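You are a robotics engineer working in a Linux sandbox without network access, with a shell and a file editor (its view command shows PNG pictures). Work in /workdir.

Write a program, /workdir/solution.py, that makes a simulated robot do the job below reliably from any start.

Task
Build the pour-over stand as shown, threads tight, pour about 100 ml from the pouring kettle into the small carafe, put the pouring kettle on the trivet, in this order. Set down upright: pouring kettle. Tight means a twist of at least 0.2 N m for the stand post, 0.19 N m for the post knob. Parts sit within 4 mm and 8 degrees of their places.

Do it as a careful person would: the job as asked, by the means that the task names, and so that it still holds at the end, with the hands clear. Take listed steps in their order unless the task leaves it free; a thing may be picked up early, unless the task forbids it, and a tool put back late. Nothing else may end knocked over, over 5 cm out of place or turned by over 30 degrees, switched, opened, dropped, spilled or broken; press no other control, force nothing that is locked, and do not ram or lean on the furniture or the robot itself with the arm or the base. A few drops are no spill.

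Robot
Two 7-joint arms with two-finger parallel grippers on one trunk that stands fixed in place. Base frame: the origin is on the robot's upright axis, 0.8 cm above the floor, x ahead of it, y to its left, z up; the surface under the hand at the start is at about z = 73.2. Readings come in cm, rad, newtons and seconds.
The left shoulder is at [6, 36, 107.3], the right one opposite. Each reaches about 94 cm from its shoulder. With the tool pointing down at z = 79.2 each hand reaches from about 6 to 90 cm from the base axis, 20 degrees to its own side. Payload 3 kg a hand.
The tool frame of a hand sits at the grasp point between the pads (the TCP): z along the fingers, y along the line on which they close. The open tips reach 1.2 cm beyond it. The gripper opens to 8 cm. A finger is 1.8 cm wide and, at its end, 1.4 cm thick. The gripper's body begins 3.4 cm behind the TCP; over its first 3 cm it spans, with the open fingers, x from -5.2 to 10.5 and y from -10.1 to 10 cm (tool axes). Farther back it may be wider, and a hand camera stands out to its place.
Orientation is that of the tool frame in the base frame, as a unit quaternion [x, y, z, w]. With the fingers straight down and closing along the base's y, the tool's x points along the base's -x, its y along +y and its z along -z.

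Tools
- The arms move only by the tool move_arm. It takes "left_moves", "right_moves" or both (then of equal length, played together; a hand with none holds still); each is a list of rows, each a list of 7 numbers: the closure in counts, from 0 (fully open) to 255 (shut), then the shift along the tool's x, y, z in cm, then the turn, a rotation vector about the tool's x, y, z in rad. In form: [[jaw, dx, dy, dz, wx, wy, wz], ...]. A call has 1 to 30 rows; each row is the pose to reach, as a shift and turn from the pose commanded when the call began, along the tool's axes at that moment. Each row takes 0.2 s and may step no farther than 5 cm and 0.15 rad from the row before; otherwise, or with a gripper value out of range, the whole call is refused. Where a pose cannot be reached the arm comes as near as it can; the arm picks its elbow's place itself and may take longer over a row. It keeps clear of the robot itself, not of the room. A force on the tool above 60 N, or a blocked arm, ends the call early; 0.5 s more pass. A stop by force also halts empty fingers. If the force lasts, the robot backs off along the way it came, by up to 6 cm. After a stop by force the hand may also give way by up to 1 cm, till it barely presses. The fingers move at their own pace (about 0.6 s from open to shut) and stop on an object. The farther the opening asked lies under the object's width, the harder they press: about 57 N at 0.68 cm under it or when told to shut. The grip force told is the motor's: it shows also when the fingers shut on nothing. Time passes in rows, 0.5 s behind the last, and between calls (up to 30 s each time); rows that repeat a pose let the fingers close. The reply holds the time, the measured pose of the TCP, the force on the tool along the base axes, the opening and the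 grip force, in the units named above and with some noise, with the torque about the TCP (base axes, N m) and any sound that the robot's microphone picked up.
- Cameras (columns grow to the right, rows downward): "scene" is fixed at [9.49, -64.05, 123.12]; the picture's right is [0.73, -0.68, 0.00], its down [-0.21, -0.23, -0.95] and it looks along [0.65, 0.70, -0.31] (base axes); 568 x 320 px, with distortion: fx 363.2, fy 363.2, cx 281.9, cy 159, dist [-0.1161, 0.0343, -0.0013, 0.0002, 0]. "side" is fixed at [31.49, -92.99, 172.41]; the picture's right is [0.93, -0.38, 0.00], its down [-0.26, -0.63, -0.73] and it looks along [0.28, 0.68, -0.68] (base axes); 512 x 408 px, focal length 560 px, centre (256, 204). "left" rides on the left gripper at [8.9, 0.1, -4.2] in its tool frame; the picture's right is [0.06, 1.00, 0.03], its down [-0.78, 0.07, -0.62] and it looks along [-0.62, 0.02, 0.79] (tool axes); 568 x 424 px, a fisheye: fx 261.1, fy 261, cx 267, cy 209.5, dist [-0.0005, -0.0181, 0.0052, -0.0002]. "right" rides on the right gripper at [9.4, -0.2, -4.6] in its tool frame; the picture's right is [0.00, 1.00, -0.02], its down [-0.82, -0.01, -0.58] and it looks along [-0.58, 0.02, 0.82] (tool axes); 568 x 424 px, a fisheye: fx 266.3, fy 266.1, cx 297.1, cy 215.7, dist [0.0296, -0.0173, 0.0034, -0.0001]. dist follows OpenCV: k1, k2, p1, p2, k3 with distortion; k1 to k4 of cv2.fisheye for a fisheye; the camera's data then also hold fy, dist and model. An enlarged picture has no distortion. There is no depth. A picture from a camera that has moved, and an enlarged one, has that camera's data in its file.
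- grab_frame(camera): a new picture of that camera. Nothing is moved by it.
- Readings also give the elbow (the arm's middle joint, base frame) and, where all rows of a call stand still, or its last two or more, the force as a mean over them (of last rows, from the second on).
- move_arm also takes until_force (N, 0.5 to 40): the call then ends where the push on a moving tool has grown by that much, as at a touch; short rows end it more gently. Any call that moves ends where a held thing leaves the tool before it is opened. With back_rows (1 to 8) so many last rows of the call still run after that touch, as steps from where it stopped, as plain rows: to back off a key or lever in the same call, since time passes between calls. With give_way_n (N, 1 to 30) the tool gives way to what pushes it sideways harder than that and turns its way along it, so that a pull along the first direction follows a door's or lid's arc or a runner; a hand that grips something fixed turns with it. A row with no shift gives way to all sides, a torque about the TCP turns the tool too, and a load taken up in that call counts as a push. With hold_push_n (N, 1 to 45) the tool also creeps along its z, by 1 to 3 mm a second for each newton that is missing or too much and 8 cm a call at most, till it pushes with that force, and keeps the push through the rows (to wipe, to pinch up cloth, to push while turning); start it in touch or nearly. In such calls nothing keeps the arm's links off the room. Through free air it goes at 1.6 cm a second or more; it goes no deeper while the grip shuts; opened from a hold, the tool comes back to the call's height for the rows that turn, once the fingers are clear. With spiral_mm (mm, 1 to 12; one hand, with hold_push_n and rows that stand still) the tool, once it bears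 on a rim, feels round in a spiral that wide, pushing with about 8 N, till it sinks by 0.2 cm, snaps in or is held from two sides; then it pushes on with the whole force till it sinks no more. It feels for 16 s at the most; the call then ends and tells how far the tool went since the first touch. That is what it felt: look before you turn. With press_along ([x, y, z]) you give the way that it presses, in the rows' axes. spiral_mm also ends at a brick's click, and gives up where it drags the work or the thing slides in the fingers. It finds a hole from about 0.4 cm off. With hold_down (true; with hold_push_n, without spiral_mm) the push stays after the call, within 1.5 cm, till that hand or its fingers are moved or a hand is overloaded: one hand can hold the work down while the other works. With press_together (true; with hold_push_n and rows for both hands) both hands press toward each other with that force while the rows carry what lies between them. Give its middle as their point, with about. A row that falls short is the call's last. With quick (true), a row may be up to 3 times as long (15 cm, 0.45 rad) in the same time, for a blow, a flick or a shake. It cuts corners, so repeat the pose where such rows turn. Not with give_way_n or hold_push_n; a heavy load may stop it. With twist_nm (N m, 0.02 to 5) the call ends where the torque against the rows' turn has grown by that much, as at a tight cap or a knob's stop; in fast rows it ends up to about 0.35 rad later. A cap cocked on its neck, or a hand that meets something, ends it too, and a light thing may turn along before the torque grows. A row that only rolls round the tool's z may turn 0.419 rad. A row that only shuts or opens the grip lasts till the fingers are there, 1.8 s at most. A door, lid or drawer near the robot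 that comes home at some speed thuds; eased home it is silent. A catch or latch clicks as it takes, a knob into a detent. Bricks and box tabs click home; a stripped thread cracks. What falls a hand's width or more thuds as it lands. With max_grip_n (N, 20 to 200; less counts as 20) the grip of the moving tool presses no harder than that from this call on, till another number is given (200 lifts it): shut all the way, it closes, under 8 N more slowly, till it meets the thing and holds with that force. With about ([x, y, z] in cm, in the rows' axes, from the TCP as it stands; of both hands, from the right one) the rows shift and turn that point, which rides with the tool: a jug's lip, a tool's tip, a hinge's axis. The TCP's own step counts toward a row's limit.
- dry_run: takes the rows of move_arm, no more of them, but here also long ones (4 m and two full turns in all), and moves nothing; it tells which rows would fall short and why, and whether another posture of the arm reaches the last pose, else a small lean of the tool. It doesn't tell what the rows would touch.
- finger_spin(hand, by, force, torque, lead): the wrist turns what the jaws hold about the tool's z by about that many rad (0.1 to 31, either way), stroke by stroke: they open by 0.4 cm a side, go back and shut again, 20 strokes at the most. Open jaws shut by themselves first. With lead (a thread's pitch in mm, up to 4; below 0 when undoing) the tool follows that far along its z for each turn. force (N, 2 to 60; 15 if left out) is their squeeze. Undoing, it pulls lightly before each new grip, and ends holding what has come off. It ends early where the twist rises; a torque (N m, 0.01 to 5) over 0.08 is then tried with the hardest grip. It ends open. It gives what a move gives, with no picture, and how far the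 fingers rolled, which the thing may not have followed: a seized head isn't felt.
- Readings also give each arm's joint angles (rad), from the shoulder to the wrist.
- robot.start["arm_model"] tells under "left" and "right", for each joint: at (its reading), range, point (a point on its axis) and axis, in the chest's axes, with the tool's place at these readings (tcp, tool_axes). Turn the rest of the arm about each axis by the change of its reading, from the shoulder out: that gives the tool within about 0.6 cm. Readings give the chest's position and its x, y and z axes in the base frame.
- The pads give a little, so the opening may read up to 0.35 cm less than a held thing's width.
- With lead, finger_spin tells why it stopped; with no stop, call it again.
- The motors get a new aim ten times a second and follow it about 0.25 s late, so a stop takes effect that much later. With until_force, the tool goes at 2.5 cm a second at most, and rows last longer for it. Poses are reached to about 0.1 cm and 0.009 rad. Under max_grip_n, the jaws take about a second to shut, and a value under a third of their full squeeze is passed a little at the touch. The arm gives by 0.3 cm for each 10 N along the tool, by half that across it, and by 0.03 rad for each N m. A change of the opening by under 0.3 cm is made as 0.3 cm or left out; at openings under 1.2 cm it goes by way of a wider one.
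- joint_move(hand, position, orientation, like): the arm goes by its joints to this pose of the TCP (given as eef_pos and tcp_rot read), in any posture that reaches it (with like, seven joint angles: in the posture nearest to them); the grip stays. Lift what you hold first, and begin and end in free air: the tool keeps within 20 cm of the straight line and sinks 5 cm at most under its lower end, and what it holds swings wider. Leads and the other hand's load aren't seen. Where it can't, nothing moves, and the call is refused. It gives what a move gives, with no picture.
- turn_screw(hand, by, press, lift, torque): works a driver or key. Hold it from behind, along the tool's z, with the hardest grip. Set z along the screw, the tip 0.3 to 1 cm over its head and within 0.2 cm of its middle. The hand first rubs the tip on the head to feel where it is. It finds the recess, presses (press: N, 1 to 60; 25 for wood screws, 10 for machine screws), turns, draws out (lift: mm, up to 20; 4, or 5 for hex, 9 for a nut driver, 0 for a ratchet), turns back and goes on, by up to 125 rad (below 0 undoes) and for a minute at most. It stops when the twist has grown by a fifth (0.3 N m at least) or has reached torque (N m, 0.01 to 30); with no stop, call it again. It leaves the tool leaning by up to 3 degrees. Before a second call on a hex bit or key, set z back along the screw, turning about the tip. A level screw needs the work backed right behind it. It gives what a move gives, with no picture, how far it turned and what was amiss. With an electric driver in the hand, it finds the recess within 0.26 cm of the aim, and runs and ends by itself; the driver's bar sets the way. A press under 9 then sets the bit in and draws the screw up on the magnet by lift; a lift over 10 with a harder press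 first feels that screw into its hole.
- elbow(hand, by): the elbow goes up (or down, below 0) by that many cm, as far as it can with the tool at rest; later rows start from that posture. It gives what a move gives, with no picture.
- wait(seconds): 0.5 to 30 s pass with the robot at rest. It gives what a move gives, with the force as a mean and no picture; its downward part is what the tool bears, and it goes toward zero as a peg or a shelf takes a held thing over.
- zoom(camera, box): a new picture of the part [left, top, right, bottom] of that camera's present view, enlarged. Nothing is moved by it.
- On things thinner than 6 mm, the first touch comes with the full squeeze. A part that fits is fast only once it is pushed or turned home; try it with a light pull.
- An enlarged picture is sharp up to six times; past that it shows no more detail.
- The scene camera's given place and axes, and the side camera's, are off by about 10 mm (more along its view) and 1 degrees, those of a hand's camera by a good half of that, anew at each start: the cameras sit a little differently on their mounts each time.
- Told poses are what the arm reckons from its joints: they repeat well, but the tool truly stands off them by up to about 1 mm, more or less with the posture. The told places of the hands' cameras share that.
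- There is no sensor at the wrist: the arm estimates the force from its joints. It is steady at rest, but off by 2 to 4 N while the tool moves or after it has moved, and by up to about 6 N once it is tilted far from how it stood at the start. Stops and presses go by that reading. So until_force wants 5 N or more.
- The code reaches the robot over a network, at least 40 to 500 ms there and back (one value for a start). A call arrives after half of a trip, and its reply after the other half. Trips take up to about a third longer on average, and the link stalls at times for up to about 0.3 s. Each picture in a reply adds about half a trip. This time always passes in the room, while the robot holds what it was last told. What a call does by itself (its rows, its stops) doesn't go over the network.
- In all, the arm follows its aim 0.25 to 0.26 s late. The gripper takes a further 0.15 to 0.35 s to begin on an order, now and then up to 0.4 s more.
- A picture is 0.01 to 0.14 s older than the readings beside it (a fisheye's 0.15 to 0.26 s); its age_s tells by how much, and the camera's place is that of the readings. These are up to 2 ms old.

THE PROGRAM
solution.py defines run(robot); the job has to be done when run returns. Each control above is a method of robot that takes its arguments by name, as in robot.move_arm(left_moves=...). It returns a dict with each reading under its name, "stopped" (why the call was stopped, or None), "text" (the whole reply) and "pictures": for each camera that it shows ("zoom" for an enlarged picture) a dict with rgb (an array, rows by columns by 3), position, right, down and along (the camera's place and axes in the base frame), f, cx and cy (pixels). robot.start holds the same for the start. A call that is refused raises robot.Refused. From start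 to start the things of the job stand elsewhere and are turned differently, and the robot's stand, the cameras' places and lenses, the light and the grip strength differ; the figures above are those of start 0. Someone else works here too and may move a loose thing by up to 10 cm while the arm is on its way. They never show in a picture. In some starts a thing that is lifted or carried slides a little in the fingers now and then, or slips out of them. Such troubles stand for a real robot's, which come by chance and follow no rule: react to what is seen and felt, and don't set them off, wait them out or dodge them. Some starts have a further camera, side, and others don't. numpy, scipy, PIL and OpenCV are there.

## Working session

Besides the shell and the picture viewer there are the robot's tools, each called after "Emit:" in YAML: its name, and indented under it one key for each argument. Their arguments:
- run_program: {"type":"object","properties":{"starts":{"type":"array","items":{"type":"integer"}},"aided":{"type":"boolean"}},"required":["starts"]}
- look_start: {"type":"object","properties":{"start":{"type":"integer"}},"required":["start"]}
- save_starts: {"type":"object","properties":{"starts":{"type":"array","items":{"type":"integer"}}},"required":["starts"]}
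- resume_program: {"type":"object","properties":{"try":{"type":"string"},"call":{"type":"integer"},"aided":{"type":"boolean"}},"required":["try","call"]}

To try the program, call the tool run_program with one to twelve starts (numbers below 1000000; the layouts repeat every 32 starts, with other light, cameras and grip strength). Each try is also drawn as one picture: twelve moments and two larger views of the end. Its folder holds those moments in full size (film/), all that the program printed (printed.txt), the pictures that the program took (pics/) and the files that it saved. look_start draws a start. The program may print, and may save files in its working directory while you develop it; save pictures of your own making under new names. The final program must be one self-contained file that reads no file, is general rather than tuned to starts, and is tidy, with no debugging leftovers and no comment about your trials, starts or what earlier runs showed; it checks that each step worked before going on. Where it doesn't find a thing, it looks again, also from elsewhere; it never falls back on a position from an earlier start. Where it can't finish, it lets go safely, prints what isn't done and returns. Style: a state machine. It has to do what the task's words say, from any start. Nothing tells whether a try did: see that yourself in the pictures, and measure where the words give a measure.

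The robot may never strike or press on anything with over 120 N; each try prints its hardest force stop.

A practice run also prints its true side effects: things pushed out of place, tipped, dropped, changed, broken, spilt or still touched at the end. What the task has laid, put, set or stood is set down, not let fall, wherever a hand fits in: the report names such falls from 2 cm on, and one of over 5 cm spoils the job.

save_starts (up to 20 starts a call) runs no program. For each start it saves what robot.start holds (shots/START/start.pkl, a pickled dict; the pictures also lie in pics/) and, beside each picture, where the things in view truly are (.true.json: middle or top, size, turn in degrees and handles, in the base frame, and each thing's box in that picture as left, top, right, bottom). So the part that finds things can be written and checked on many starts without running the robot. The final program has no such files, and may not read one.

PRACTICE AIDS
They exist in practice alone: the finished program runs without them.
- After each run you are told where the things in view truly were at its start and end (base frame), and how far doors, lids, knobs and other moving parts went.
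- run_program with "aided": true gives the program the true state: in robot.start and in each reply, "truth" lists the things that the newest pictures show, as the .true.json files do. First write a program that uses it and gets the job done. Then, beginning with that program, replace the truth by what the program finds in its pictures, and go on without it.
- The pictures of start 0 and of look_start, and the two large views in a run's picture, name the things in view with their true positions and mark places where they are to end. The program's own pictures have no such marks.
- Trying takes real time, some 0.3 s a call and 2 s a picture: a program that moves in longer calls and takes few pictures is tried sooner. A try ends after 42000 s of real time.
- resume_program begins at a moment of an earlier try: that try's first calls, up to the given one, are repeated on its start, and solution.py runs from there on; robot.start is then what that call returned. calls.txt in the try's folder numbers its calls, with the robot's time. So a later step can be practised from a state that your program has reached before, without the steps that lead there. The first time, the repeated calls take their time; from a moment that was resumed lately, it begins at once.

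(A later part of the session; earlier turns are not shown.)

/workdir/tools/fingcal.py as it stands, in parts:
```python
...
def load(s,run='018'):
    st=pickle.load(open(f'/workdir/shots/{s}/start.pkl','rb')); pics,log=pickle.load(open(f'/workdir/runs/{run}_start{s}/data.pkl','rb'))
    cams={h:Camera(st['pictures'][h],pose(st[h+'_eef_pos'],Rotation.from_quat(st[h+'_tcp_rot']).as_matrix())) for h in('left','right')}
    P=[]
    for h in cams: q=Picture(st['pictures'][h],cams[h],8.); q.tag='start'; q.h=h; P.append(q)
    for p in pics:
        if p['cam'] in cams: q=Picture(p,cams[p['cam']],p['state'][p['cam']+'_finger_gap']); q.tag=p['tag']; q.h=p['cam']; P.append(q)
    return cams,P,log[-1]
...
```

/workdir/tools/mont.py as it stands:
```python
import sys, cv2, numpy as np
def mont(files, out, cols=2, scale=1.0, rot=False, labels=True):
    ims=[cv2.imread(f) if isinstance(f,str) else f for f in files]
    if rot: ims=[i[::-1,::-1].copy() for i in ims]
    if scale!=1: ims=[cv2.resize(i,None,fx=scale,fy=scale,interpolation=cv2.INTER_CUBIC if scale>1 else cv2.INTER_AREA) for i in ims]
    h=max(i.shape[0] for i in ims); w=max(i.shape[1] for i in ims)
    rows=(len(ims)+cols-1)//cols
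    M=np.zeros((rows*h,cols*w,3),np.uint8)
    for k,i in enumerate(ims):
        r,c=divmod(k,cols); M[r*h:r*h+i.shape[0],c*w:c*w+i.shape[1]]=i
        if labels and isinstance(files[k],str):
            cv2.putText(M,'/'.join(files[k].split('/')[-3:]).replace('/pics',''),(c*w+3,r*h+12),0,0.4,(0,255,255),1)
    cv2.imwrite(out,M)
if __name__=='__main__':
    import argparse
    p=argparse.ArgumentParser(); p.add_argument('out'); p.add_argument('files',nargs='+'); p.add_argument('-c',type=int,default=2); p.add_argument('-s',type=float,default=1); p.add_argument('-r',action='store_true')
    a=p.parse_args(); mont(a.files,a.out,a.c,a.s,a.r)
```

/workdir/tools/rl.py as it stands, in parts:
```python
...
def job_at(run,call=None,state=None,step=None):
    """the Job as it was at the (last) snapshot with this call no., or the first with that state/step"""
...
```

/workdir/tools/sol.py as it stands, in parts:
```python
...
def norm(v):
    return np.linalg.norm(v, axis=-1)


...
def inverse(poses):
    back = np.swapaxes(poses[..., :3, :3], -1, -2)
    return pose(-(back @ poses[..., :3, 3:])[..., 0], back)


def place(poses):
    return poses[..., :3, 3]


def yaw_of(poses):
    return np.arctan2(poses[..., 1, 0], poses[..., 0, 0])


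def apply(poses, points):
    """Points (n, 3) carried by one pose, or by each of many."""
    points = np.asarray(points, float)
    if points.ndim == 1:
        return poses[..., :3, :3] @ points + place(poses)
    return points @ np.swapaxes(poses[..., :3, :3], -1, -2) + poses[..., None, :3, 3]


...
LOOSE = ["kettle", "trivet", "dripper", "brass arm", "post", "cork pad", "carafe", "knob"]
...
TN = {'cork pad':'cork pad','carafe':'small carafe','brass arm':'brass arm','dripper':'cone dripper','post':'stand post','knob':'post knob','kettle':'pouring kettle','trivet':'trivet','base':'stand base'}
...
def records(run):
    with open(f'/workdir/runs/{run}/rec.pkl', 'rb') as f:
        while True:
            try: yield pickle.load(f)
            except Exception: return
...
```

Emit:
run_program:
  starts: [0,1,2,3,4,5,6,7,8,9,11,12]
  aided: true

```text
start 0: the program ran to its end; ended at 36 s after 36 calls; force stops 0; side effects: none; picture: runs/034_start0/film.png
truly, at the start (base frame, cm): cork pad middle [62.5, 13.9, 73.9], turned -75.0 degrees; small carafe middle [70.0, 16.1, 79.3], turned -132.0 degrees; brass arm middle [59.6, -2.7, 74.2], turned 116.0 degrees; cone dripper middle [81.8, 12.9, 76.7], turned -177.0 degrees; stand post middle [62.6, 27.8, 74.6], turned -170.0 degrees; post knob middle [58.8, 20.1, 74.1], turned -63.0 degrees; pouring kettle middle [76.2, -31.9, 78.3], turned -170.0 degrees; trivet top [71.3, -19.2, 73.9], turned 174.0 degrees
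truly, at the end (base frame, cm): cork pad middle [62.5, 13.9, 73.9], turned -75.0 degrees; small carafe middle [70.0, 16.1, 79.3], turned -132.0 degrees; brass arm middle [59.6, -2.7, 74.2], turned 116.0 degrees; cone dripper middle [81.8, 12.9, 76.7], turned -177.0 degrees; stand post middle [62.6, 27.8, 74.6], turned -170.0 degrees; post knob middle [58.8, 20.1, 74.1], turned -63.0 degrees; pouring kettle middle [76.2, -31.9, 78.3], turned -170.0 degrees; trivet top [71.3, -19.2, 73.9], turned 174.0 degrees; sample box inner wall middle [73.1, -43.5, 73.3], turned to -0.0 degrees (shut 90.0, open 0.0); trivet middle [71.3, -19.2, 73.6], turned -96.0 degrees; sample box wall top middle [73.1, -46.5, 73.3], turned to -0.0 degrees (shut 90.0, open 0.0); sample box front wall middle [73.2, -49.5, 73.3], turned to -0.0 degrees (shut 90.0, open 0.0); sample box left front ear middle [84.0, -49.3, 73.3], turned to -0.0 degrees (shut 90.0, open 0.0); pour-over stand leaflet middle [104.6, -12.8, 86.4], turned -93.0 degrees; sample box right front ear middle [62.4, -49.8, 73.3], turned to -0.0 degrees (shut 90.0, open 0.0); sample tin middle [95.7, -50.5, 74.2], turned -120.0 degrees
truly, parts that move: sample box inner wall turns from 90 (shut) to 0 (open) degrees: -0 at the start, -0 to -0 on the way, -0 at the end; sample box wall top turns from 90 (shut) to 0 (open) degrees: -0 at the start, -0 to -0 on the way, -0 at the end; sample box front wall turns from 90 (shut) to 0 (open) degrees: -0 at the start, -0 to -0 on the way, -0 at the end; sample box left front ear turns from 90 (shut) to 0 (open) degrees: -0 at the start, -0 to -0 on the way, -0 at the end; sample box right front ear turns from 90 (shut) to 0 (open) degrees: -0 at the start, -0 to -0 on the way, -0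 at the end
poured 0 cpu 12

start 1: the program ran to its end; ended at 41 s after 36 calls; force stops 0; side effects: none; picture: runs/034_start1/film.png
truly, at the start (base frame, cm): cork pad middle [66.8, 25.3, 73.9], turned -93.0 degrees; small carafe middle [73.5, 40.3, 79.4], turned -32.0 degrees; brass arm middle [67.0, 9.7, 74.2], turned -76.0 degrees; cone dripper middle [89.3, 29.6, 76.8], turned -49.0 degrees; stand post middle [72.3, 32.6, 74.7], turned 141.0 degrees; post knob middle [60.7, 35.6, 74.2], turned 170.0 degrees; pouring kettle middle [79.8, -18.2, 78.4], turned -162.0 degrees; trivet top [71.8, -7.5, 74.0], turned -155.0 degrees
truly, at the end (base frame, cm): cork pad middle [66.8, 25.3, 73.9], turned -93.0 degrees; small carafe middle [73.5, 40.3, 79.4], turned -32.0 degrees; brass arm middle [67.0, 9.7, 74.2], turned -76.0 degrees; cone dripper middle [89.3, 29.6, 76.8], turned -49.0 degrees; stand post middle [72.3, 32.6, 74.7], turned 141.0 degrees; post knob middle [60.7, 35.6, 74.2], turned 170.0 degrees; pouring kettle middle [79.8, -18.2, 78.4], turned -162.0 degrees; trivet top [71.8, -7.5, 74.0], turned -155.0 degrees; stand base middle [81.0, 10.9, 74.7], turned -50.0 degrees; trivet middle [71.8, -7.5, 73.6], turned -65.0 degrees
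poured 0 cpu 11

start 2: the program ran to its end; ended at 38 s after 36 calls; force stops 0; side effects: none; picture: runs/034_start2/film.png
truly, at the start (base frame, cm): cork pad middle [81.1, 22.1, 75.1], turned 99.0 degrees; small carafe middle [71.6, 21.5, 80.6], turned -105.0 degrees; brass arm middle [60.2, 0.7, 75.4], turned -90.0 degrees; cone dripper middle [81.3, 12.2, 78.0], turned 119.0 degrees; stand post middle [61.4, 26.7, 75.7], turned 152.0 degrees; post knob middle [58.4, 12.8, 75.4], turned -38.0 degrees; pouring kettle middle [81.5, -25.2, 79.5], turned 174.0 degrees; trivet top [61.4, -20.0, 75.1], turned -160.0 degrees
truly, at the end (base frame, cm): cork pad middle [81.1, 22.1, 75.1], turned 99.0 degrees; small carafe middle [71.6, 21.5, 80.6], turned -105.0 degrees; brass arm middle [60.2, 0.7, 75.4], turned -90.0 degrees; cone dripper middle [81.3, 12.2, 78.0], turned 119.0 degrees; stand post middle [61.4, 26.7, 75.7], turned 152.0 degrees; post knob middle [58.4, 12.8, 75.4], turned -38.0 degrees; pouring kettle middle [81.5, -25.2, 79.5], turned 174.0 degrees; trivet top [61.4, -20.0, 75.1], turned -160.0 degrees; sample box inner wall middle [67.6, -43.8, 74.6], turned to -0.0 degrees (shut 90.0, open 0.0); sample tin middle [83.7, -46.3, 75.5], turned -96.0 degrees; sample box wall top middle [67.4, -46.8, 74.6], turned to -0.0 degrees (shut 90.0, open 0.0); sample box left front ear middle [78.0, -50.6, 74.6], turned to -0.0 degrees (shut 90.0, open 0.0); sample box front wall middle [67.2, -49.7, 74.6], turned to -0.0 degrees (shut 90.0, open 0.0); trivet middle [61.4, -20.0, 74.8], turned -70.0 degrees; sample box right front ear middle [56.4, -49.0, 74.6], turned to -0.0 degrees (shut 90.0, open 0.0)
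truly, parts that move: sample box inner wall turns from 90 (shut) to 0 (open) degrees: -0 at the start, -0 to -0 on the way, -0 at the end; sample box wall top turns from 90 (shut) to 0 (open) degrees: -0 at the start, -0 to -0 on the way, -0 at the end; sample box left front ear turns from 90 (shut) to 0 (open) degrees: -0 at the start, -0 to -0 on the way, -0 at the end; sample box front wall turns from 90 (shut) to 0 (open) degrees: -0 at the start, -0 to -0 on the way, -0 at the end; sample box right front ear turns from 90 (shut) to 0 (open) degrees: -0 at the start, -0 to -0 on the way, -0 at the end
poured 0 cpu 12

start 3: the program ran to its end; ended at 40 s after 36 calls; force stops 0; side effects: none; picture: runs/034_start3/film.png
truly, at the start (base frame, cm): cork pad middle [64.7, 41.9, 75.6], turned 124.0 degrees; small carafe middle [67.3, 27.8, 81.0], turned 48.0 degrees; brass arm middle [61.8, 12.7, 75.9], turned -87.0 degrees; cone dripper middle [74.9, 44.2, 78.4], turned -90.0 degrees; stand post middle [52.1, 42.1, 76.2], turned 61.0 degrees; post knob middle [54.9, 34.0, 75.8], turned -155.0 degrees; pouring kettle middle [79.1, -12.0, 80.0], turned 114.0 degrees; trivet top [63.7, -2.0, 75.6], turned -179.0 degrees
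truly, at the end (base frame, cm): cork pad middle [64.7, 41.9, 75.6], turned 124.0 degrees; small carafe middle [67.3, 27.8, 81.0], turned 48.0 degrees; brass arm middle [61.8, 12.7, 75.9], turned -87.0 degrees; cone dripper middle [74.9, 44.2, 78.4], turned -90.0 degrees; stand post middle [52.1, 42.1, 76.2], turned 61.0 degrees; post knob middle [54.9, 34.0, 75.8], turned -155.0 degrees; pouring kettle middle [79.1, -12.0, 80.0], turned 114.0 degrees; trivet top [63.7, -2.0, 75.6], turned -179.0 degrees; stand base middle [73.7, 14.5, 76.4], turned -79.0 degrees; trivet middle [63.7, -2.0, 75.3], turned -89.0 degrees
poured 0 cpu 11

start 4: the program ran to its end; ended at 44 s after 36 calls; force stops 0; side effects: none; picture: runs/034_start4/film.png
truly, at the start (base frame, cm): cork pad middle [67.6, 12.4, 75.4], turned -108.0 degrees; small carafe middle [70.7, 28.1, 80.9], turned 96.0 degrees; brass arm middle [62.8, -1.0, 75.7], turned -106.0 degrees; cone dripper middle [84.6, 13.8, 78.3], turned -122.0 degrees; stand post middle [75.2, 14.9, 76.1], turned -38.0 degrees; post knob middle [82.7, 25.7, 75.7], turned -4.0 degrees; pouring kettle middle [72.4, -28.9, 79.8], turned -35.0 degrees; trivet top [62.1, -14.9, 75.4], turned -178.0 degrees
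truly, at the end (base frame, cm): cork pad middle [67.6, 12.4, 75.4], turned -108.0 degrees; small carafe middle [70.7, 28.1, 80.9], turned 96.0 degrees; brass arm middle [62.8, -1.0, 75.7], turned -106.0 degrees; cone dripper middle [84.6, 13.8, 78.3], turned -122.0 degrees; stand post middle [75.2, 14.9, 76.1], turned -38.0 degrees; post knob middle [82.7, 25.7, 75.7], turned -4.0 degrees; pouring kettle middle [72.4, -28.9, 79.8], turned -35.0 degrees; trivet top [62.1, -14.9, 75.4], turned -178.0 degrees; sample box inner wall middle [68.2, -41.2, 74.9], turned to -0.0 degrees (shut 90.0, open 0.0); sample box wall top middle [67.8, -44.1, 74.9], turned to -0.0 degrees (shut 90.0, open 0.0); sample box left front ear middle [78.0, -48.7, 74.9], turned to -0.0 degrees (shut 90.0, open 0.0); sample box front wall middle [67.4, -47.0, 74.9], turned to -0.0 degrees (shut 90.0, open 0.0); trivet middle [62.1, -14.9, 75.1], turned -88.0 degrees; sample tin middle [88.1, -51.2, 75.8], turned -179.0 degrees; sample box right front ear middle [56.7, -45.5, 74.9], turned to -0.0 degrees (shut 90.0, open 0.0)
truly, parts that move: sample box inner wall turns from 90 (shut) to 0 (open) degrees: -0 at the start, -0 to -0 on the way, -0 at the end; sample box wall top turns from 90 (shut) to 0 (open) degrees: -0 at the start, -0 to -0 on the way, -0 at the end; sample box right front ear turns from 90 (shut) to 0 (open) degrees: -0 at the start, -0 to -0 on the way, -0 at the end; sample box left front ear turns from 90 (shut) to 0 (open) degrees: -0 at the start, -0 to -0 on the way, -0 at the end; sample box front wall turns from 90 (shut) to 0 (open) degrees: -0 at the start, -0 to -0 on the way, -0 at the end
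poured 0 cpu 11

start 5: the program ran to its end; ended at 34 s after 36 calls; force stops 0; side effects: none; picture: runs/034_start5/film.png
truly, at the start (base frame, cm): cork pad middle [59.7, 18.9, 74.9], turned -106.0 degrees; small carafe middle [61.8, 36.4, 80.3], turned -125.0 degrees; brass arm middle [56.7, 7.5, 75.2], turned -70.0 degrees; cone dripper middle [70.3, 22.7, 77.8], turned 102.0 degrees; stand post middle [84.3, 22.6, 75.6], turned 54.0 degrees; post knob middle [59.0, 26.8, 75.1], turned 11.0 degrees; pouring kettle middle [65.4, -24.3, 79.3], turned 9.0 degrees; trivet top [60.0, -9.5, 74.9], turned 167.0 degrees
truly, at the end (base frame, cm): cork pad middle [59.7, 18.9, 74.9], turned -106.0 degrees; small carafe middle [61.8, 36.4, 80.3], turned -125.0 degrees; brass arm middle [56.7, 7.5, 75.2], turned -70.0 degrees; cone dripper middle [70.3, 22.7, 77.8], turned 102.0 degrees; stand post middle [84.3, 22.6, 75.6], turned 54.0 degrees; post knob middle [59.0, 26.8, 75.1], turned 11.0 degrees; pouring kettle middle [65.4, -24.3, 79.3], turned 9.0 degrees; trivet top [60.0, -9.5, 74.9], turned 167.0 degrees; sample box inner wall middle [71.1, -35.1, 74.3], turned to -0.0 degrees (shut 90.0, open 0.0); sample tin middle [86.4, -35.5, 75.2], turned -136.0 degrees; sample box wall top middle [71.2, -38.0, 74.3], turned to -0.0 degrees (shut 90.0, open 0.0); sample box front wall middle [71.3, -41.0, 74.3], turned to -0.0 degrees (shut 90.0, open 0.0); sample box left front ear middle [82.1, -40.8, 74.3], turned to -0.0 degrees (shut 90.0, open 0.0); trivet middle [60.0, -9.5, 74.6], turned -103.0 degrees; sample box right front ear middle [60.5, -41.3, 74.3], turned to -0.0 degrees (shut 90.0, open 0.0)
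truly, parts that move: sample box inner wall turns from 90 (shut) to 0 (open) degrees: -0 at the start, -0 to -0 on the way, -0 at the end; sample box wall top turns from 90 (shut) to 0 (open) degrees: -0 at the start, -0 to -0 on the way, -0 at the end; sample box front wall turns from 90 (shut) to 0 (open) degrees: -0 at the start, -0 to -0 on the way, -0 at the end; sample box left front ear turns from 90 (shut) to 0 (open) degrees: -0 at the start, -0 to -0 on the way, -0 at the end; sample box right front ear turns from 90 (shut) to 0 (open) degrees: -0 at the start, -0 to -0 on the way, -0 at the end
poured 0 cpu 11

start 6: the program ran to its end; ended at 44 s after 36 calls; force stops 0; side effects: none; picture: runs/034_start6/film.png
truly, at the start (base frame, cm): cork pad middle [63.3, 16.2, 74.2], turned 178.0 degrees; small carafe middle [84.6, 28.1, 79.6], turned 121.0 degrees; brass arm middle [63.9, 2.7, 74.5], turned -95.0 degrees; cone dripper middle [85.0, 15.5, 77.0], turned -131.0 degrees; stand post middle [73.3, 28.0, 74.9], turned 27.0 degrees; post knob middle [70.3, 12.2, 74.4], turned 2.0 degrees; pouring kettle middle [76.1, -29.2, 78.6], turned -6.0 degrees; trivet top [63.6, -15.4, 74.2], turned -170.0 degrees
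truly, at the end (base frame, cm): cork pad middle [63.3, 16.2, 74.2], turned 178.0 degrees; small carafe middle [84.6, 28.1, 79.6], turned 121.0 degrees; brass arm middle [63.9, 2.7, 74.5], turned -95.0 degrees; cone dripper middle [85.0, 15.5, 77.0], turned -131.0 degrees; stand post middle [73.3, 28.0, 74.9], turned 27.0 degrees; post knob middle [70.3, 12.2, 74.4], turned 2.0 degrees; pouring kettle middle [76.1, -29.2, 78.6], turned -6.0 degrees; trivet top [63.6, -15.4, 74.2], turned -170.0 degrees; sample box inner wall middle [72.6, -41.1, 73.6], turned to -0.0 degrees (shut 90.0, open 0.0); sample box wall top middle [72.5, -44.0, 73.6], turned to -0.0 degrees (shut 90.0, open 0.0); sample box front wall middle [72.4, -47.0, 73.6], turned to -0.0 degrees (shut 90.0, open 0.0); sample box left front ear middle [83.2, -47.4, 73.6], turned to -0.0 degrees (shut 90.0, open 0.0); trivet middle [63.6, -15.4, 73.9], turned -80.0 degrees; sample box right front ear middle [61.6, -46.7, 73.6], turned to -0.0 degrees (shut 90.0, open 0.0)
truly, parts that move: sample box inner wall turns from 90 (shut) to 0 (open) degrees: -0 at the start, -0 to -0 on the way, -0 at the end; sample box wall top turns from 90 (shut) to 0 (open) degrees: -0 at the start, -0 to -0 on the way, -0 at the end; sample box front wall turns from 90 (shut) to 0 (open) degrees: -0 at the start, -0 to -0 on the way, -0 at the end; sample box left front ear turns from 90 (shut) to 0 (open) degrees: -0 at the start, -0 to -0 on the way, -0 at the end; sample box right front ear turns from 90 (shut) to 0 (open) degrees: -0 at the start, -0 to -0 on the way, -0 at the end
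poured 0 cpu 11

start 7: the program ran to its end; ended at 65 s after 47 calls; force stops 0; side effects: none; picture: runs/034_start7/film.png
truly, at the start (base frame, cm): cork pad middle [52.7, 18.4, 75.3], turned -60.0 degrees; small carafe middle [59.6, 27.1, 80.8], turned 109.0 degrees; brass arm middle [57.6, 5.7, 75.6], turned -65.0 degrees; cone dripper middle [72.7, 29.4, 78.2], turned -89.0 degrees; stand post middle [69.3, 36.7, 75.9], turned -129.0 degrees; post knob middle [67.1, 18.3, 75.6], turned 158.0 degrees; pouring kettle middle [69.1, -24.8, 79.8], turned 7.0 degrees; trivet top [63.6, -10.5, 75.4], turned -167.0 degrees; trivet middle [63.6, -10.5, 75.0], turned -77.0 degrees
truly, at the end (base frame, cm): cork pad middle [52.7, 18.4, 75.3], turned -60.0 degrees; small carafe middle [59.6, 27.1, 80.8], turned 109.0 degrees; brass arm middle [57.6, 5.7, 75.6], turned -65.0 degrees; cone dripper middle [72.7, 29.4, 78.2], turned -89.0 degrees; stand post middle [69.3, 36.7, 75.9], turned -129.0 degrees; post knob middle [67.1, 18.3, 75.6], turned 158.0 degrees; pouring kettle middle [69.1, -24.8, 79.8], turned 7.0 degrees; trivet top [63.6, -10.5, 75.4], turned -167.0 degrees
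poured 0 cpu 13

start 8: the program ran to its end; ended at 357 s after 231 calls; force stops 0; side effects: none; picture: runs/034_start8/film.png
truly, at the start (base frame, cm): cork pad middle [63.4, -7.0, 74.0], turned -89.0 degrees; small carafe middle [67.0, 5.3, 79.5], turned -16.0 degrees; brass arm middle [58.6, -17.2, 74.3], turned -96.0 degrees; cone dripper middle [85.3, -9.8, 76.9], turned -164.0 degrees; stand post middle [72.0, -9.6, 74.7], turned 28.0 degrees; post knob middle [61.5, 1.0, 74.3], turned -115.0 degrees; pouring kettle middle [58.5, -51.6, 78.4], turned 9.0 degrees; trivet top [56.0, -34.2, 74.0], turned 147.0 degrees
truly, at the end (base frame, cm): cork pad middle [63.4, -7.0, 74.0], turned -89.0 degrees; small carafe middle [67.0, 5.3, 79.5], turned -16.0 degrees; brass arm middle [58.6, -17.2, 74.3], turned -96.0 degrees; cone dripper middle [85.3, -9.8, 76.9], turned -164.0 degrees; stand post middle [72.0, -9.6, 74.7], turned 28.0 degrees; post knob middle [61.5, 1.0, 74.3], turned -115.0 degrees; pouring kettle middle [58.5, -51.6, 78.4], turned 9.0 degrees; trivet top [56.0, -34.2, 74.0], turned 147.0 degrees
truly, parts that move: sample box inner wall turns from 90 (shut) to 0 (open) degrees: -0 at the start, -0 to -0 on the way, -0 at the end; sample box left front ear turns from 90 (shut) to 0 (open) degrees: -0 at the start, -0 to -0 on the way, -0 at the end; sample box wall top turns from 90 (shut) to 0 (open) degrees: -0 at the start, -0 to -0 on the way, -0 at the end; sample box front wall turns from 90 (shut) to 0 (open) degrees: -0 at the start, -0 to -0 on the way, -0 at the end
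Trouble in CALIBRATE: the leaflet was not found
Trouble in SEARCH: not found: kettle
Trouble in SEARCH: not found: kettle
Trouble in SEARCH: not found: kettle
Trouble in SEARCH: not found: kettle
Trouble in SEARCH: not found: kettle
Trouble in SEARCH: not found: kettle
Trouble in SEARCH: not found: kettle
Not done: lay the cork pad in the base
Not done: stand the carafe on the pad
Not done: screw the post onto the base
Not done: put the brass arm on the post
Not done: screw the knob onto the post
Not done: set the dripper in the ring
Not done: pour 100 ml into the carafe
Not done: put the kettle on the trivet
poured 0 cpu 61

start 9: the program ran to its end; ended at 41 s after 36 calls; force stops 0; side effects: none; picture: runs/034_start9/film.png
truly, at the start (base frame, cm): cork pad middle [60.9, -3.4, 75.6], turned -94.0 degrees; small carafe middle [71.5, 6.7, 81.1], turned 127.0 degrees; brass arm middle [57.9, -15.1, 75.9], turned -98.0 degrees; cone dripper middle [87.2, -0.7, 78.5], turned 92.0 degrees; stand post middle [67.4, -2.2, 76.4], turned -33.0 degrees; post knob middle [59.4, 9.4, 75.9], turned -79.0 degrees; pouring kettle middle [73.1, -45.7, 80.1], turned 112.0 degrees; trivet top [58.0, -33.1, 75.7], turned -178.0 degrees
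truly, at the end (base frame, cm): cork pad middle [60.9, -3.4, 75.6], turned -94.0 degrees; small carafe middle [71.5, 6.7, 81.1], turned 127.0 degrees; brass arm middle [57.9, -15.1, 75.9], turned -98.0 degrees; cone dripper middle [87.2, -0.7, 78.5], turned 92.0 degrees; stand post middle [67.4, -2.2, 76.4], turned -33.0 degrees; post knob middle [59.4, 9.4, 75.9], turned -79.0 degrees; pouring kettle middle [73.1, -45.7, 80.1], turned 112.0 degrees; trivet top [58.0, -33.1, 75.7], turned -178.0 degrees; sample tin middle [78.8, -64.1, 76.0], turned -83.0 degrees; sample box inner wall middle [62.9, -60.3, 75.1], turned to -0.0 degrees (shut 90.0, open 0.0); sample box wall top middle [62.4, -63.2, 75.1], turned to -0.0 degrees (shut 90.0, open 0.0); pour-over stand leaflet middle [98.5, -36.8, 88.2], turned -104.0 degrees; sample box left front ear middle [72.4, -68.2, 75.1], turned to -0.0 degrees (shut 90.0, open 0.0); sample box front wall middle [61.8, -66.1, 75.1], turned to -0.0 degrees (shut 90.0, open 0.0); trivet middle [58.0, -33.1, 75.3], turned -88.0 degrees
truly, parts that move: sample box inner wall turns from 90 (shut) to 0 (open) degrees: -0 at the start, -0 to -0 on the way, -0 at the end; sample box wall top turns from 90 (shut) to 0 (open) degrees: -0 at the start, -0 to -0 on the way, -0 at the end; sample box left front ear turns from 90 (shut) to 0 (open) degrees: -0 at the start, -0 to -0 on the way, -0 at the end; sample box front wall turns from 90 (shut) to 0 (open) degrees: -0 at the start, -0 to -0 on the way, -0 at the end
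poured 0 cpu 11

start 11: the program ran to its end; ended at 68 s after 47 calls; force stops 0; side effects: none; picture: runs/034_start11/film.png
truly, at the start (base frame, cm): cork pad middle [61.7, 36.0, 74.9], turned -94.0 degrees; small carafe middle [70.4, 48.7, 80.4], turned 112.0 degrees; brass arm middle [53.3, 37.4, 75.2], turned 113.0 degrees; cone dripper middle [72.5, 34.4, 77.8], turned -75.0 degrees; stand post middle [58.9, 48.2, 75.4], turned -33.0 degrees; post knob middle [82.3, 21.4, 75.1], turned -123.0 degrees; pouring kettle middle [71.3, -10.7, 79.3], turned -168.0 degrees; trivet top [62.1, 1.5, 74.9], turned 171.0 degrees; trivet middle [62.1, 1.5, 74.6], turned -99.0 degrees
truly, at the end (base frame, cm): cork pad middle [61.7, 36.0, 74.9], turned -94.0 degrees; small carafe middle [70.4, 48.7, 80.4], turned 112.0 degrees; brass arm middle [53.3, 37.4, 75.2], turned 113.0 degrees; cone dripper middle [72.5, 34.4, 77.8], turned -75.0 degrees; stand post middle [58.9, 48.2, 75.4], turned -33.0 degrees; post knob middle [82.3, 21.4, 75.1], turned -123.0 degrees; pouring kettle middle [71.3, -10.7, 79.3], turned -168.0 degrees; trivet top [62.1, 1.5, 74.9], turned 171.0 degrees; stand base middle [70.8, 17.5, 75.7], turned -78.0 degrees; pour-over stand leaflet middle [99.4, 22.0, 87.5], turned -81.0 degrees
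poured 0 cpu 12

start 12: the program ran to its end; ended at 48 s after 36 calls; force stops 0; side effects: none; picture: runs/034_start12/film.png
truly, at the start (base frame, cm): cork pad middle [81.0, 20.3, 74.9], turned -89.0 degrees; small carafe middle [62.2, 14.9, 80.3], turned -69.0 degrees; brass arm middle [58.1, -6.2, 75.2], turned -99.0 degrees; cone dripper middle [73.9, 12.5, 77.7], turned -115.0 degrees; stand post middle [57.1, 26.0, 75.3], turned 89.0 degrees; post knob middle [82.6, 11.6, 75.1], turned 105.0 degrees; pouring kettle middle [75.4, -34.0, 79.3], turned 176.0 degrees; trivet top [58.0, -22.3, 74.9], turned -174.0 degrees; trivet middle [58.0, -22.3, 74.6], turned -84.0 degrees
truly, at the end (base frame, cm): cork pad middle [81.0, 20.3, 74.9], turned -89.0 degrees; small carafe middle [62.2, 14.9, 80.3], turned -69.0 degrees; brass arm middle [58.1, -6.2, 75.2], turned -99.0 degrees; cone dripper middle [73.9, 12.5, 77.7], turned -115.0 degrees; stand post middle [57.1, 26.0, 75.3], turned 89.0 degrees; post knob middle [82.6, 11.6, 75.1], turned 105.0 degrees; pouring kettle middle [75.4, -34.0, 79.3], turned 176.0 degrees; trivet top [58.0, -22.3, 74.9], turned -174.0 degrees; pour-over stand leaflet middle [101.9, -9.8, 87.4], turned -86.0 degrees; stand base middle [71.4, -6.1, 75.7], turned -89.0 degrees; trivet middle [58.0, -22.3, 74.6], turned -84.0 degrees
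poured 0 cpu 11
```

Emit:
run_program:
  starts: [13,14,15]
  aided: true

```text
start 13: the program ran to its end; ended at 138 s after 142 calls; force stops 0; side effects: none; picture: runs/035_start13/film.png
truly, at the start (base frame, cm): cork pad middle [78.7, 22.2, 75.4], turned -175.0 degrees; small carafe middle [72.4, 31.1, 80.8], turned -115.0 degrees; brass arm middle [62.3, 2.3, 75.7], turned -68.0 degrees; cone dripper middle [88.9, 13.0, 78.2], turned -4.0 degrees; stand post middle [67.9, 23.9, 76.1], turned 113.0 degrees; post knob middle [92.4, 31.0, 75.6], turned 142.0 degrees; pouring kettle middle [83.1, -28.5, 79.8], turned -12.0 degrees; trivet top [65.1, -14.7, 75.4], turned 172.0 degrees; trivet middle [65.1, -14.7, 75.1], turned -98.0 degrees
truly, at the end (base frame, cm): cork pad middle [78.7, 22.2, 75.4], turned -175.0 degrees; small carafe middle [72.4, 31.1, 80.8], turned -115.0 degrees; brass arm middle [62.3, 2.3, 75.7], turned -68.0 degrees; cone dripper middle [88.9, 13.0, 78.2], turned -4.0 degrees; stand post middle [67.9, 23.9, 76.1], turned 113.0 degrees; post knob middle [92.4, 31.0, 75.6], turned 142.0 degrees; pouring kettle middle [83.1, -28.5, 79.8], turned -12.0 degrees; trivet top [65.1, -14.7, 75.4], turned 172.0 degrees; trivet middle [65.1, -14.7, 75.1], turned -98.0 degrees
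Trouble in CALIBRATE: the leaflet was not found
Trouble in CALIBRATE: the leaflet was not found
Trouble in CALIBRATE: the leaflet was not found
Trouble in CALIBRATE: the leaflet was not found
Trouble in CALIBRATE: the leaflet was not found
Trouble in CALIBRATE: the leaflet was not found
Trouble in CALIBRATE: the leaflet was not found
Trouble in CALIBRATE: the leaflet was not found
~~^^^^^^
  File "solution.py", line 1605, in make_way
    self.travel(other, other.chain.forward(posture[None])[0][0], posture)
    ~~~~~~~~~~~^^^^^^^^^^^^^^^^^^^^^^^^^^^^^^^^^^^^^^^^^^^^^^^^^^^^^^^^^^
  File "solution.py", line 1588, in travel
    route = self.planner.route(hand, goal)
  File "solution.py", line 1266, in route
    nodes = nodes[(room(nodes) > 1.0) | (np.arange(len(nodes)) < 2)]
                   ~~~~^^^^^^^
  File "solution.py", line 1255, in room
    least = np.minimum(self.hand_room(poses, hand.gap), self.arm_room(hand, q))
                       ~~~~~~~~~~~~~~^^^^^^^^^^^^^^^^^
  File "solution.py", line 1037, in hand_room
    height = middles[..., 2] - balls[:, 3] - self.scene.table
                                             ^^^^^^^^^^^^^^^^
  File "solution.py", line 883, in table
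    return self.poses["room"][2, 3]
           ~~~~~~~~~~^^^^^^^^
KeyError: 'room'

start 14: the program ran to its end; ended at 87 s after 51 calls; force stops 0; side effects: none; picture: runs/035_start14/film.png
truly, at the start (base frame, cm): cork pad middle [60.8, 10.4, 74.3], turned -88.0 degrees; small carafe middle [80.1, 25.2, 79.8], turned -1.0 degrees; brass arm middle [63.2, -2.1, 74.6], turned -110.0 degrees; cone dripper middle [82.3, 13.4, 77.2], turned -85.0 degrees; stand post middle [67.1, 27.4, 74.7], turned 139.0 degrees; post knob middle [59.9, 17.7, 74.6], turned -142.0 degrees; pouring kettle middle [77.4, -33.1, 78.7], turned -95.0 degrees; trivet top [63.0, -20.4, 74.4], turned 174.0 degrees; trivet middle [63.0, -20.4, 74.0], turned -96.0 degrees
truly, at the end (base frame, cm): cork pad middle [60.8, 10.4, 74.3], turned -88.0 degrees; small carafe middle [80.1, 25.2, 79.8], turned -1.0 degrees; brass arm middle [63.2, -2.1, 74.6], turned -110.0 degrees; cone dripper middle [82.3, 13.4, 77.2], turned -85.0 degrees; stand post middle [67.1, 27.4, 74.7], turned 139.0 degrees; post knob middle [59.9, 17.7, 74.6], turned -142.0 degrees; pouring kettle middle [77.4, -33.1, 78.7], turned -95.0 degrees; trivet top [63.0, -20.4, 74.4], turned 174.0 degrees; stand base middle [74.7, -2.5, 75.1], turned -104.0 degrees
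poured 0 cpu 13

start 15: the program ran to its end; ended at 46 s after 36 calls; force stops 0; side effects: none; picture: runs/035_start15/film.png
truly, at the start (base frame, cm): cork pad middle [67.7, 17.8, 74.2], turned -78.0 degrees; small carafe middle [92.3, 29.6, 79.6], turned -141.0 degrees; brass arm middle [63.4, 5.8, 74.5], turned -115.0 degrees; cone dripper middle [85.6, 20.4, 77.0], turned 85.0 degrees; stand post middle [74.7, 27.4, 74.9], turned -96.0 degrees; post knob middle [69.6, 28.4, 74.4], turned -89.0 degrees; pouring kettle middle [74.3, -24.7, 78.6], turned -166.0 degrees; trivet top [62.4, -11.6, 74.2], turned 166.0 degrees
truly, at the end (base frame, cm): cork pad middle [67.7, 17.8, 74.2], turned -78.0 degrees; small carafe middle [92.3, 29.6, 79.6], turned -141.0 degrees; brass arm middle [63.4, 5.8, 74.5], turned -115.0 degrees; cone dripper middle [85.6, 20.4, 77.0], turned 85.0 degrees; stand post middle [74.7, 27.4, 74.9], turned -96.0 degrees; post knob middle [69.6, 28.4, 74.4], turned -89.0 degrees; pouring kettle middle [74.3, -24.7, 78.6], turned -166.0 degrees; trivet top [62.4, -11.6, 74.2], turned 166.0 degrees; stand base middle [76.1, 3.2, 75.0], turned -96.0 degrees; trivet middle [62.4, -11.6, 73.9], turned -104.0 degrees
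truly, parts that move: sample box inner wall turns from 90 (shut) to 0 (open) degrees: -0 at the start, -0 to -0 on the way, -0 at the end
poured 0 cpu 9
```

```bash
cd /workdir; cat > tools/surv.py <<'E'
"""surv.py RUN... : errors of the scene at the first PLAN (or last) snapshot against shots truth"""
from rl import *
import json
def truth(s):
    T={}
    for f in glob.glob(f'/workdir/shots/{s%32}/pics/000_*.true.json'):
        for t in json.load(open(f))['things']:
            c=t.get('centre') or t.get('top')
            if c: T[t['name']]=np.array(c)
    return T
if __name__=='__main__':
  for a in sys.argv[1:]:
    for d in sorted(glob.glob(f'/workdir/runs/{a}_*'),key=lambda d:int(d.split('start')[1])):
        s=int(d.split('start')[1]); T=truth(s); job=job_at(f'{a}:{s}',state='PLAN') if any(r[0]=='snap' and r[2]['state']=='PLAN' for r in records(os.path.basename(d))) else job_at(f'{a}:{s}'); sc=job.scene
        m=[l.split('merit=')[1].strip() for l in open(d+'/log.txt') if 'merit=' in l and 'room' in l][:3]
        print(s,*m,end=' ')
        if 'room' in sc.poses:
            R=inverse(sc.poses['room']); print('z%.2f'%(sc.table-T['cork pad'][2]+.7),place(R@sc.poses['base'])[:2].round(1),place(R@sc.poses['leaflet'])[:2].round(1),np.degrees(yaw_of(R@sc.poses['leaflet'])).round(),*['%s %.1f'%(n,e) for n in LOOSE for e in [norm(apply(sc.poses[n],sc.shapes[n].middle)[:2]-T[TN[n]][:2]) if n in sc.poses else 99] if e>.25],end='')
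        print()
E
python tools/surv.py 034 035
```

```text
0 [1.28 1.1  1.28 0.77] [1.37 1.12 1.37 1.05] [1.28 1.29 0.72 0.64] z-0.03 [ 20.8 -33.5] [ 41.1 -43.6] -5.0 post 0.4
1 [1.24 1.09 0.83 0.76] [1.25 1.09 1.26 0.9 ] [1.22 0.81 1.21 0.79] z-0.06 [ 20.3 -33. ] [ 40.7 -28.9] -3.0
2 [1.27 1.12 0.9  1.27] [1.11 1.11 0.9  0.84] [1.34 0.73 0.71 0.69] z-0.06 [ 20.  -35.3] [ 41.7 -27.2] 7.0
3 [1.2  1.1  0.66 0.93] [0.98 1.04 0.7  1.02] [1.21 0.98 1.2  0.51] z-0.13 [ 20.6 -34. ] [ 39.7 -34.9] 0.0
4 [1.28 1.13 1.28 0.9 ] [1.27 1.19 0.92 0.98] [1.2  0.73 0.69 0.7 ] z-0.10 [ 20.8 -34.5] [ 40.4 -34. ] 17.0
5 [1.21 1.11 1.21 0.66] [1.11 1.2  0.77 0.83] [1.3  0.68 0.66 0.73] z-0.22 [ 19.9 -34.6] [ 41.4 -24.5] -5.0
6 [1.23 1.09 1.24 1.1 ] [1.14 1.16 0.79 0.9 ] [1.31 0.72 0.69 0.73] z-0.07 [ 20.8 -33.9] [ 41.1 -39.8] 3.0
7 [1.06 0.96 1.05 0.93] [1.29 1.29 0.97 1.04] [1.   0.92 0.6  0.58] z-0.15 [ 19.9 -33.5] [ 39.4 -34.9] 0.0 kettle 0.3
8 [1.23 1.12 1.12 1.24] [1.18 1.18 0.71 1.19] [0.73 0.68 0.69 0.7 ] z-0.02 [ 21.1 -34. ] [  0.1 -85.9] 0.0 kettle 99.0 post 0.3
9 [1.15 1.04 1.15 1.04] [1.08 0.95 0.73 0.85] [1.24 1.25 0.63 0.55] z-0.15 [ 21.  -34.1] [ 39.6 -44.3] -4.0
11 [1.2  1.09 0.66 1.01] [1.25 1.25 1.06 0.93] [1.24 0.7  0.68 0.7 ] z-0.16 [ 20.2 -34.8] [ 39.7 -34.8] 0.0
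12 [1.23 1.11 1.24 0.69] [1.02 0.92 1.12 0.74] [1.32 1.32 0.81 0.54] z-0.20 [ 20.7 -33.9] [ 41.9 -37.2] 7.0
13 [0.98 0.89 0.91 0.75] [1.28 1.29 1.13 0.96] [0.77 0.53 0.52 0.54] 
14 [1.25 1.13 1.25 1.13] [0.99 1.25 0.81 0.62] [1.23 0.73 1.23 0.71] z-0.18 [ 19.7 -33.7] [ 39.2 -41.5] 18.0 kettle 0.3
15 [1.18 1.07 1.18 0.58] [1.35 1.35 1.05 0.99] [1.21 0.66 0.66 0.69] z-0.24 [ 20.4 -33.8] [ 43.2 -41.6] -13.0 kettle 0.3
```

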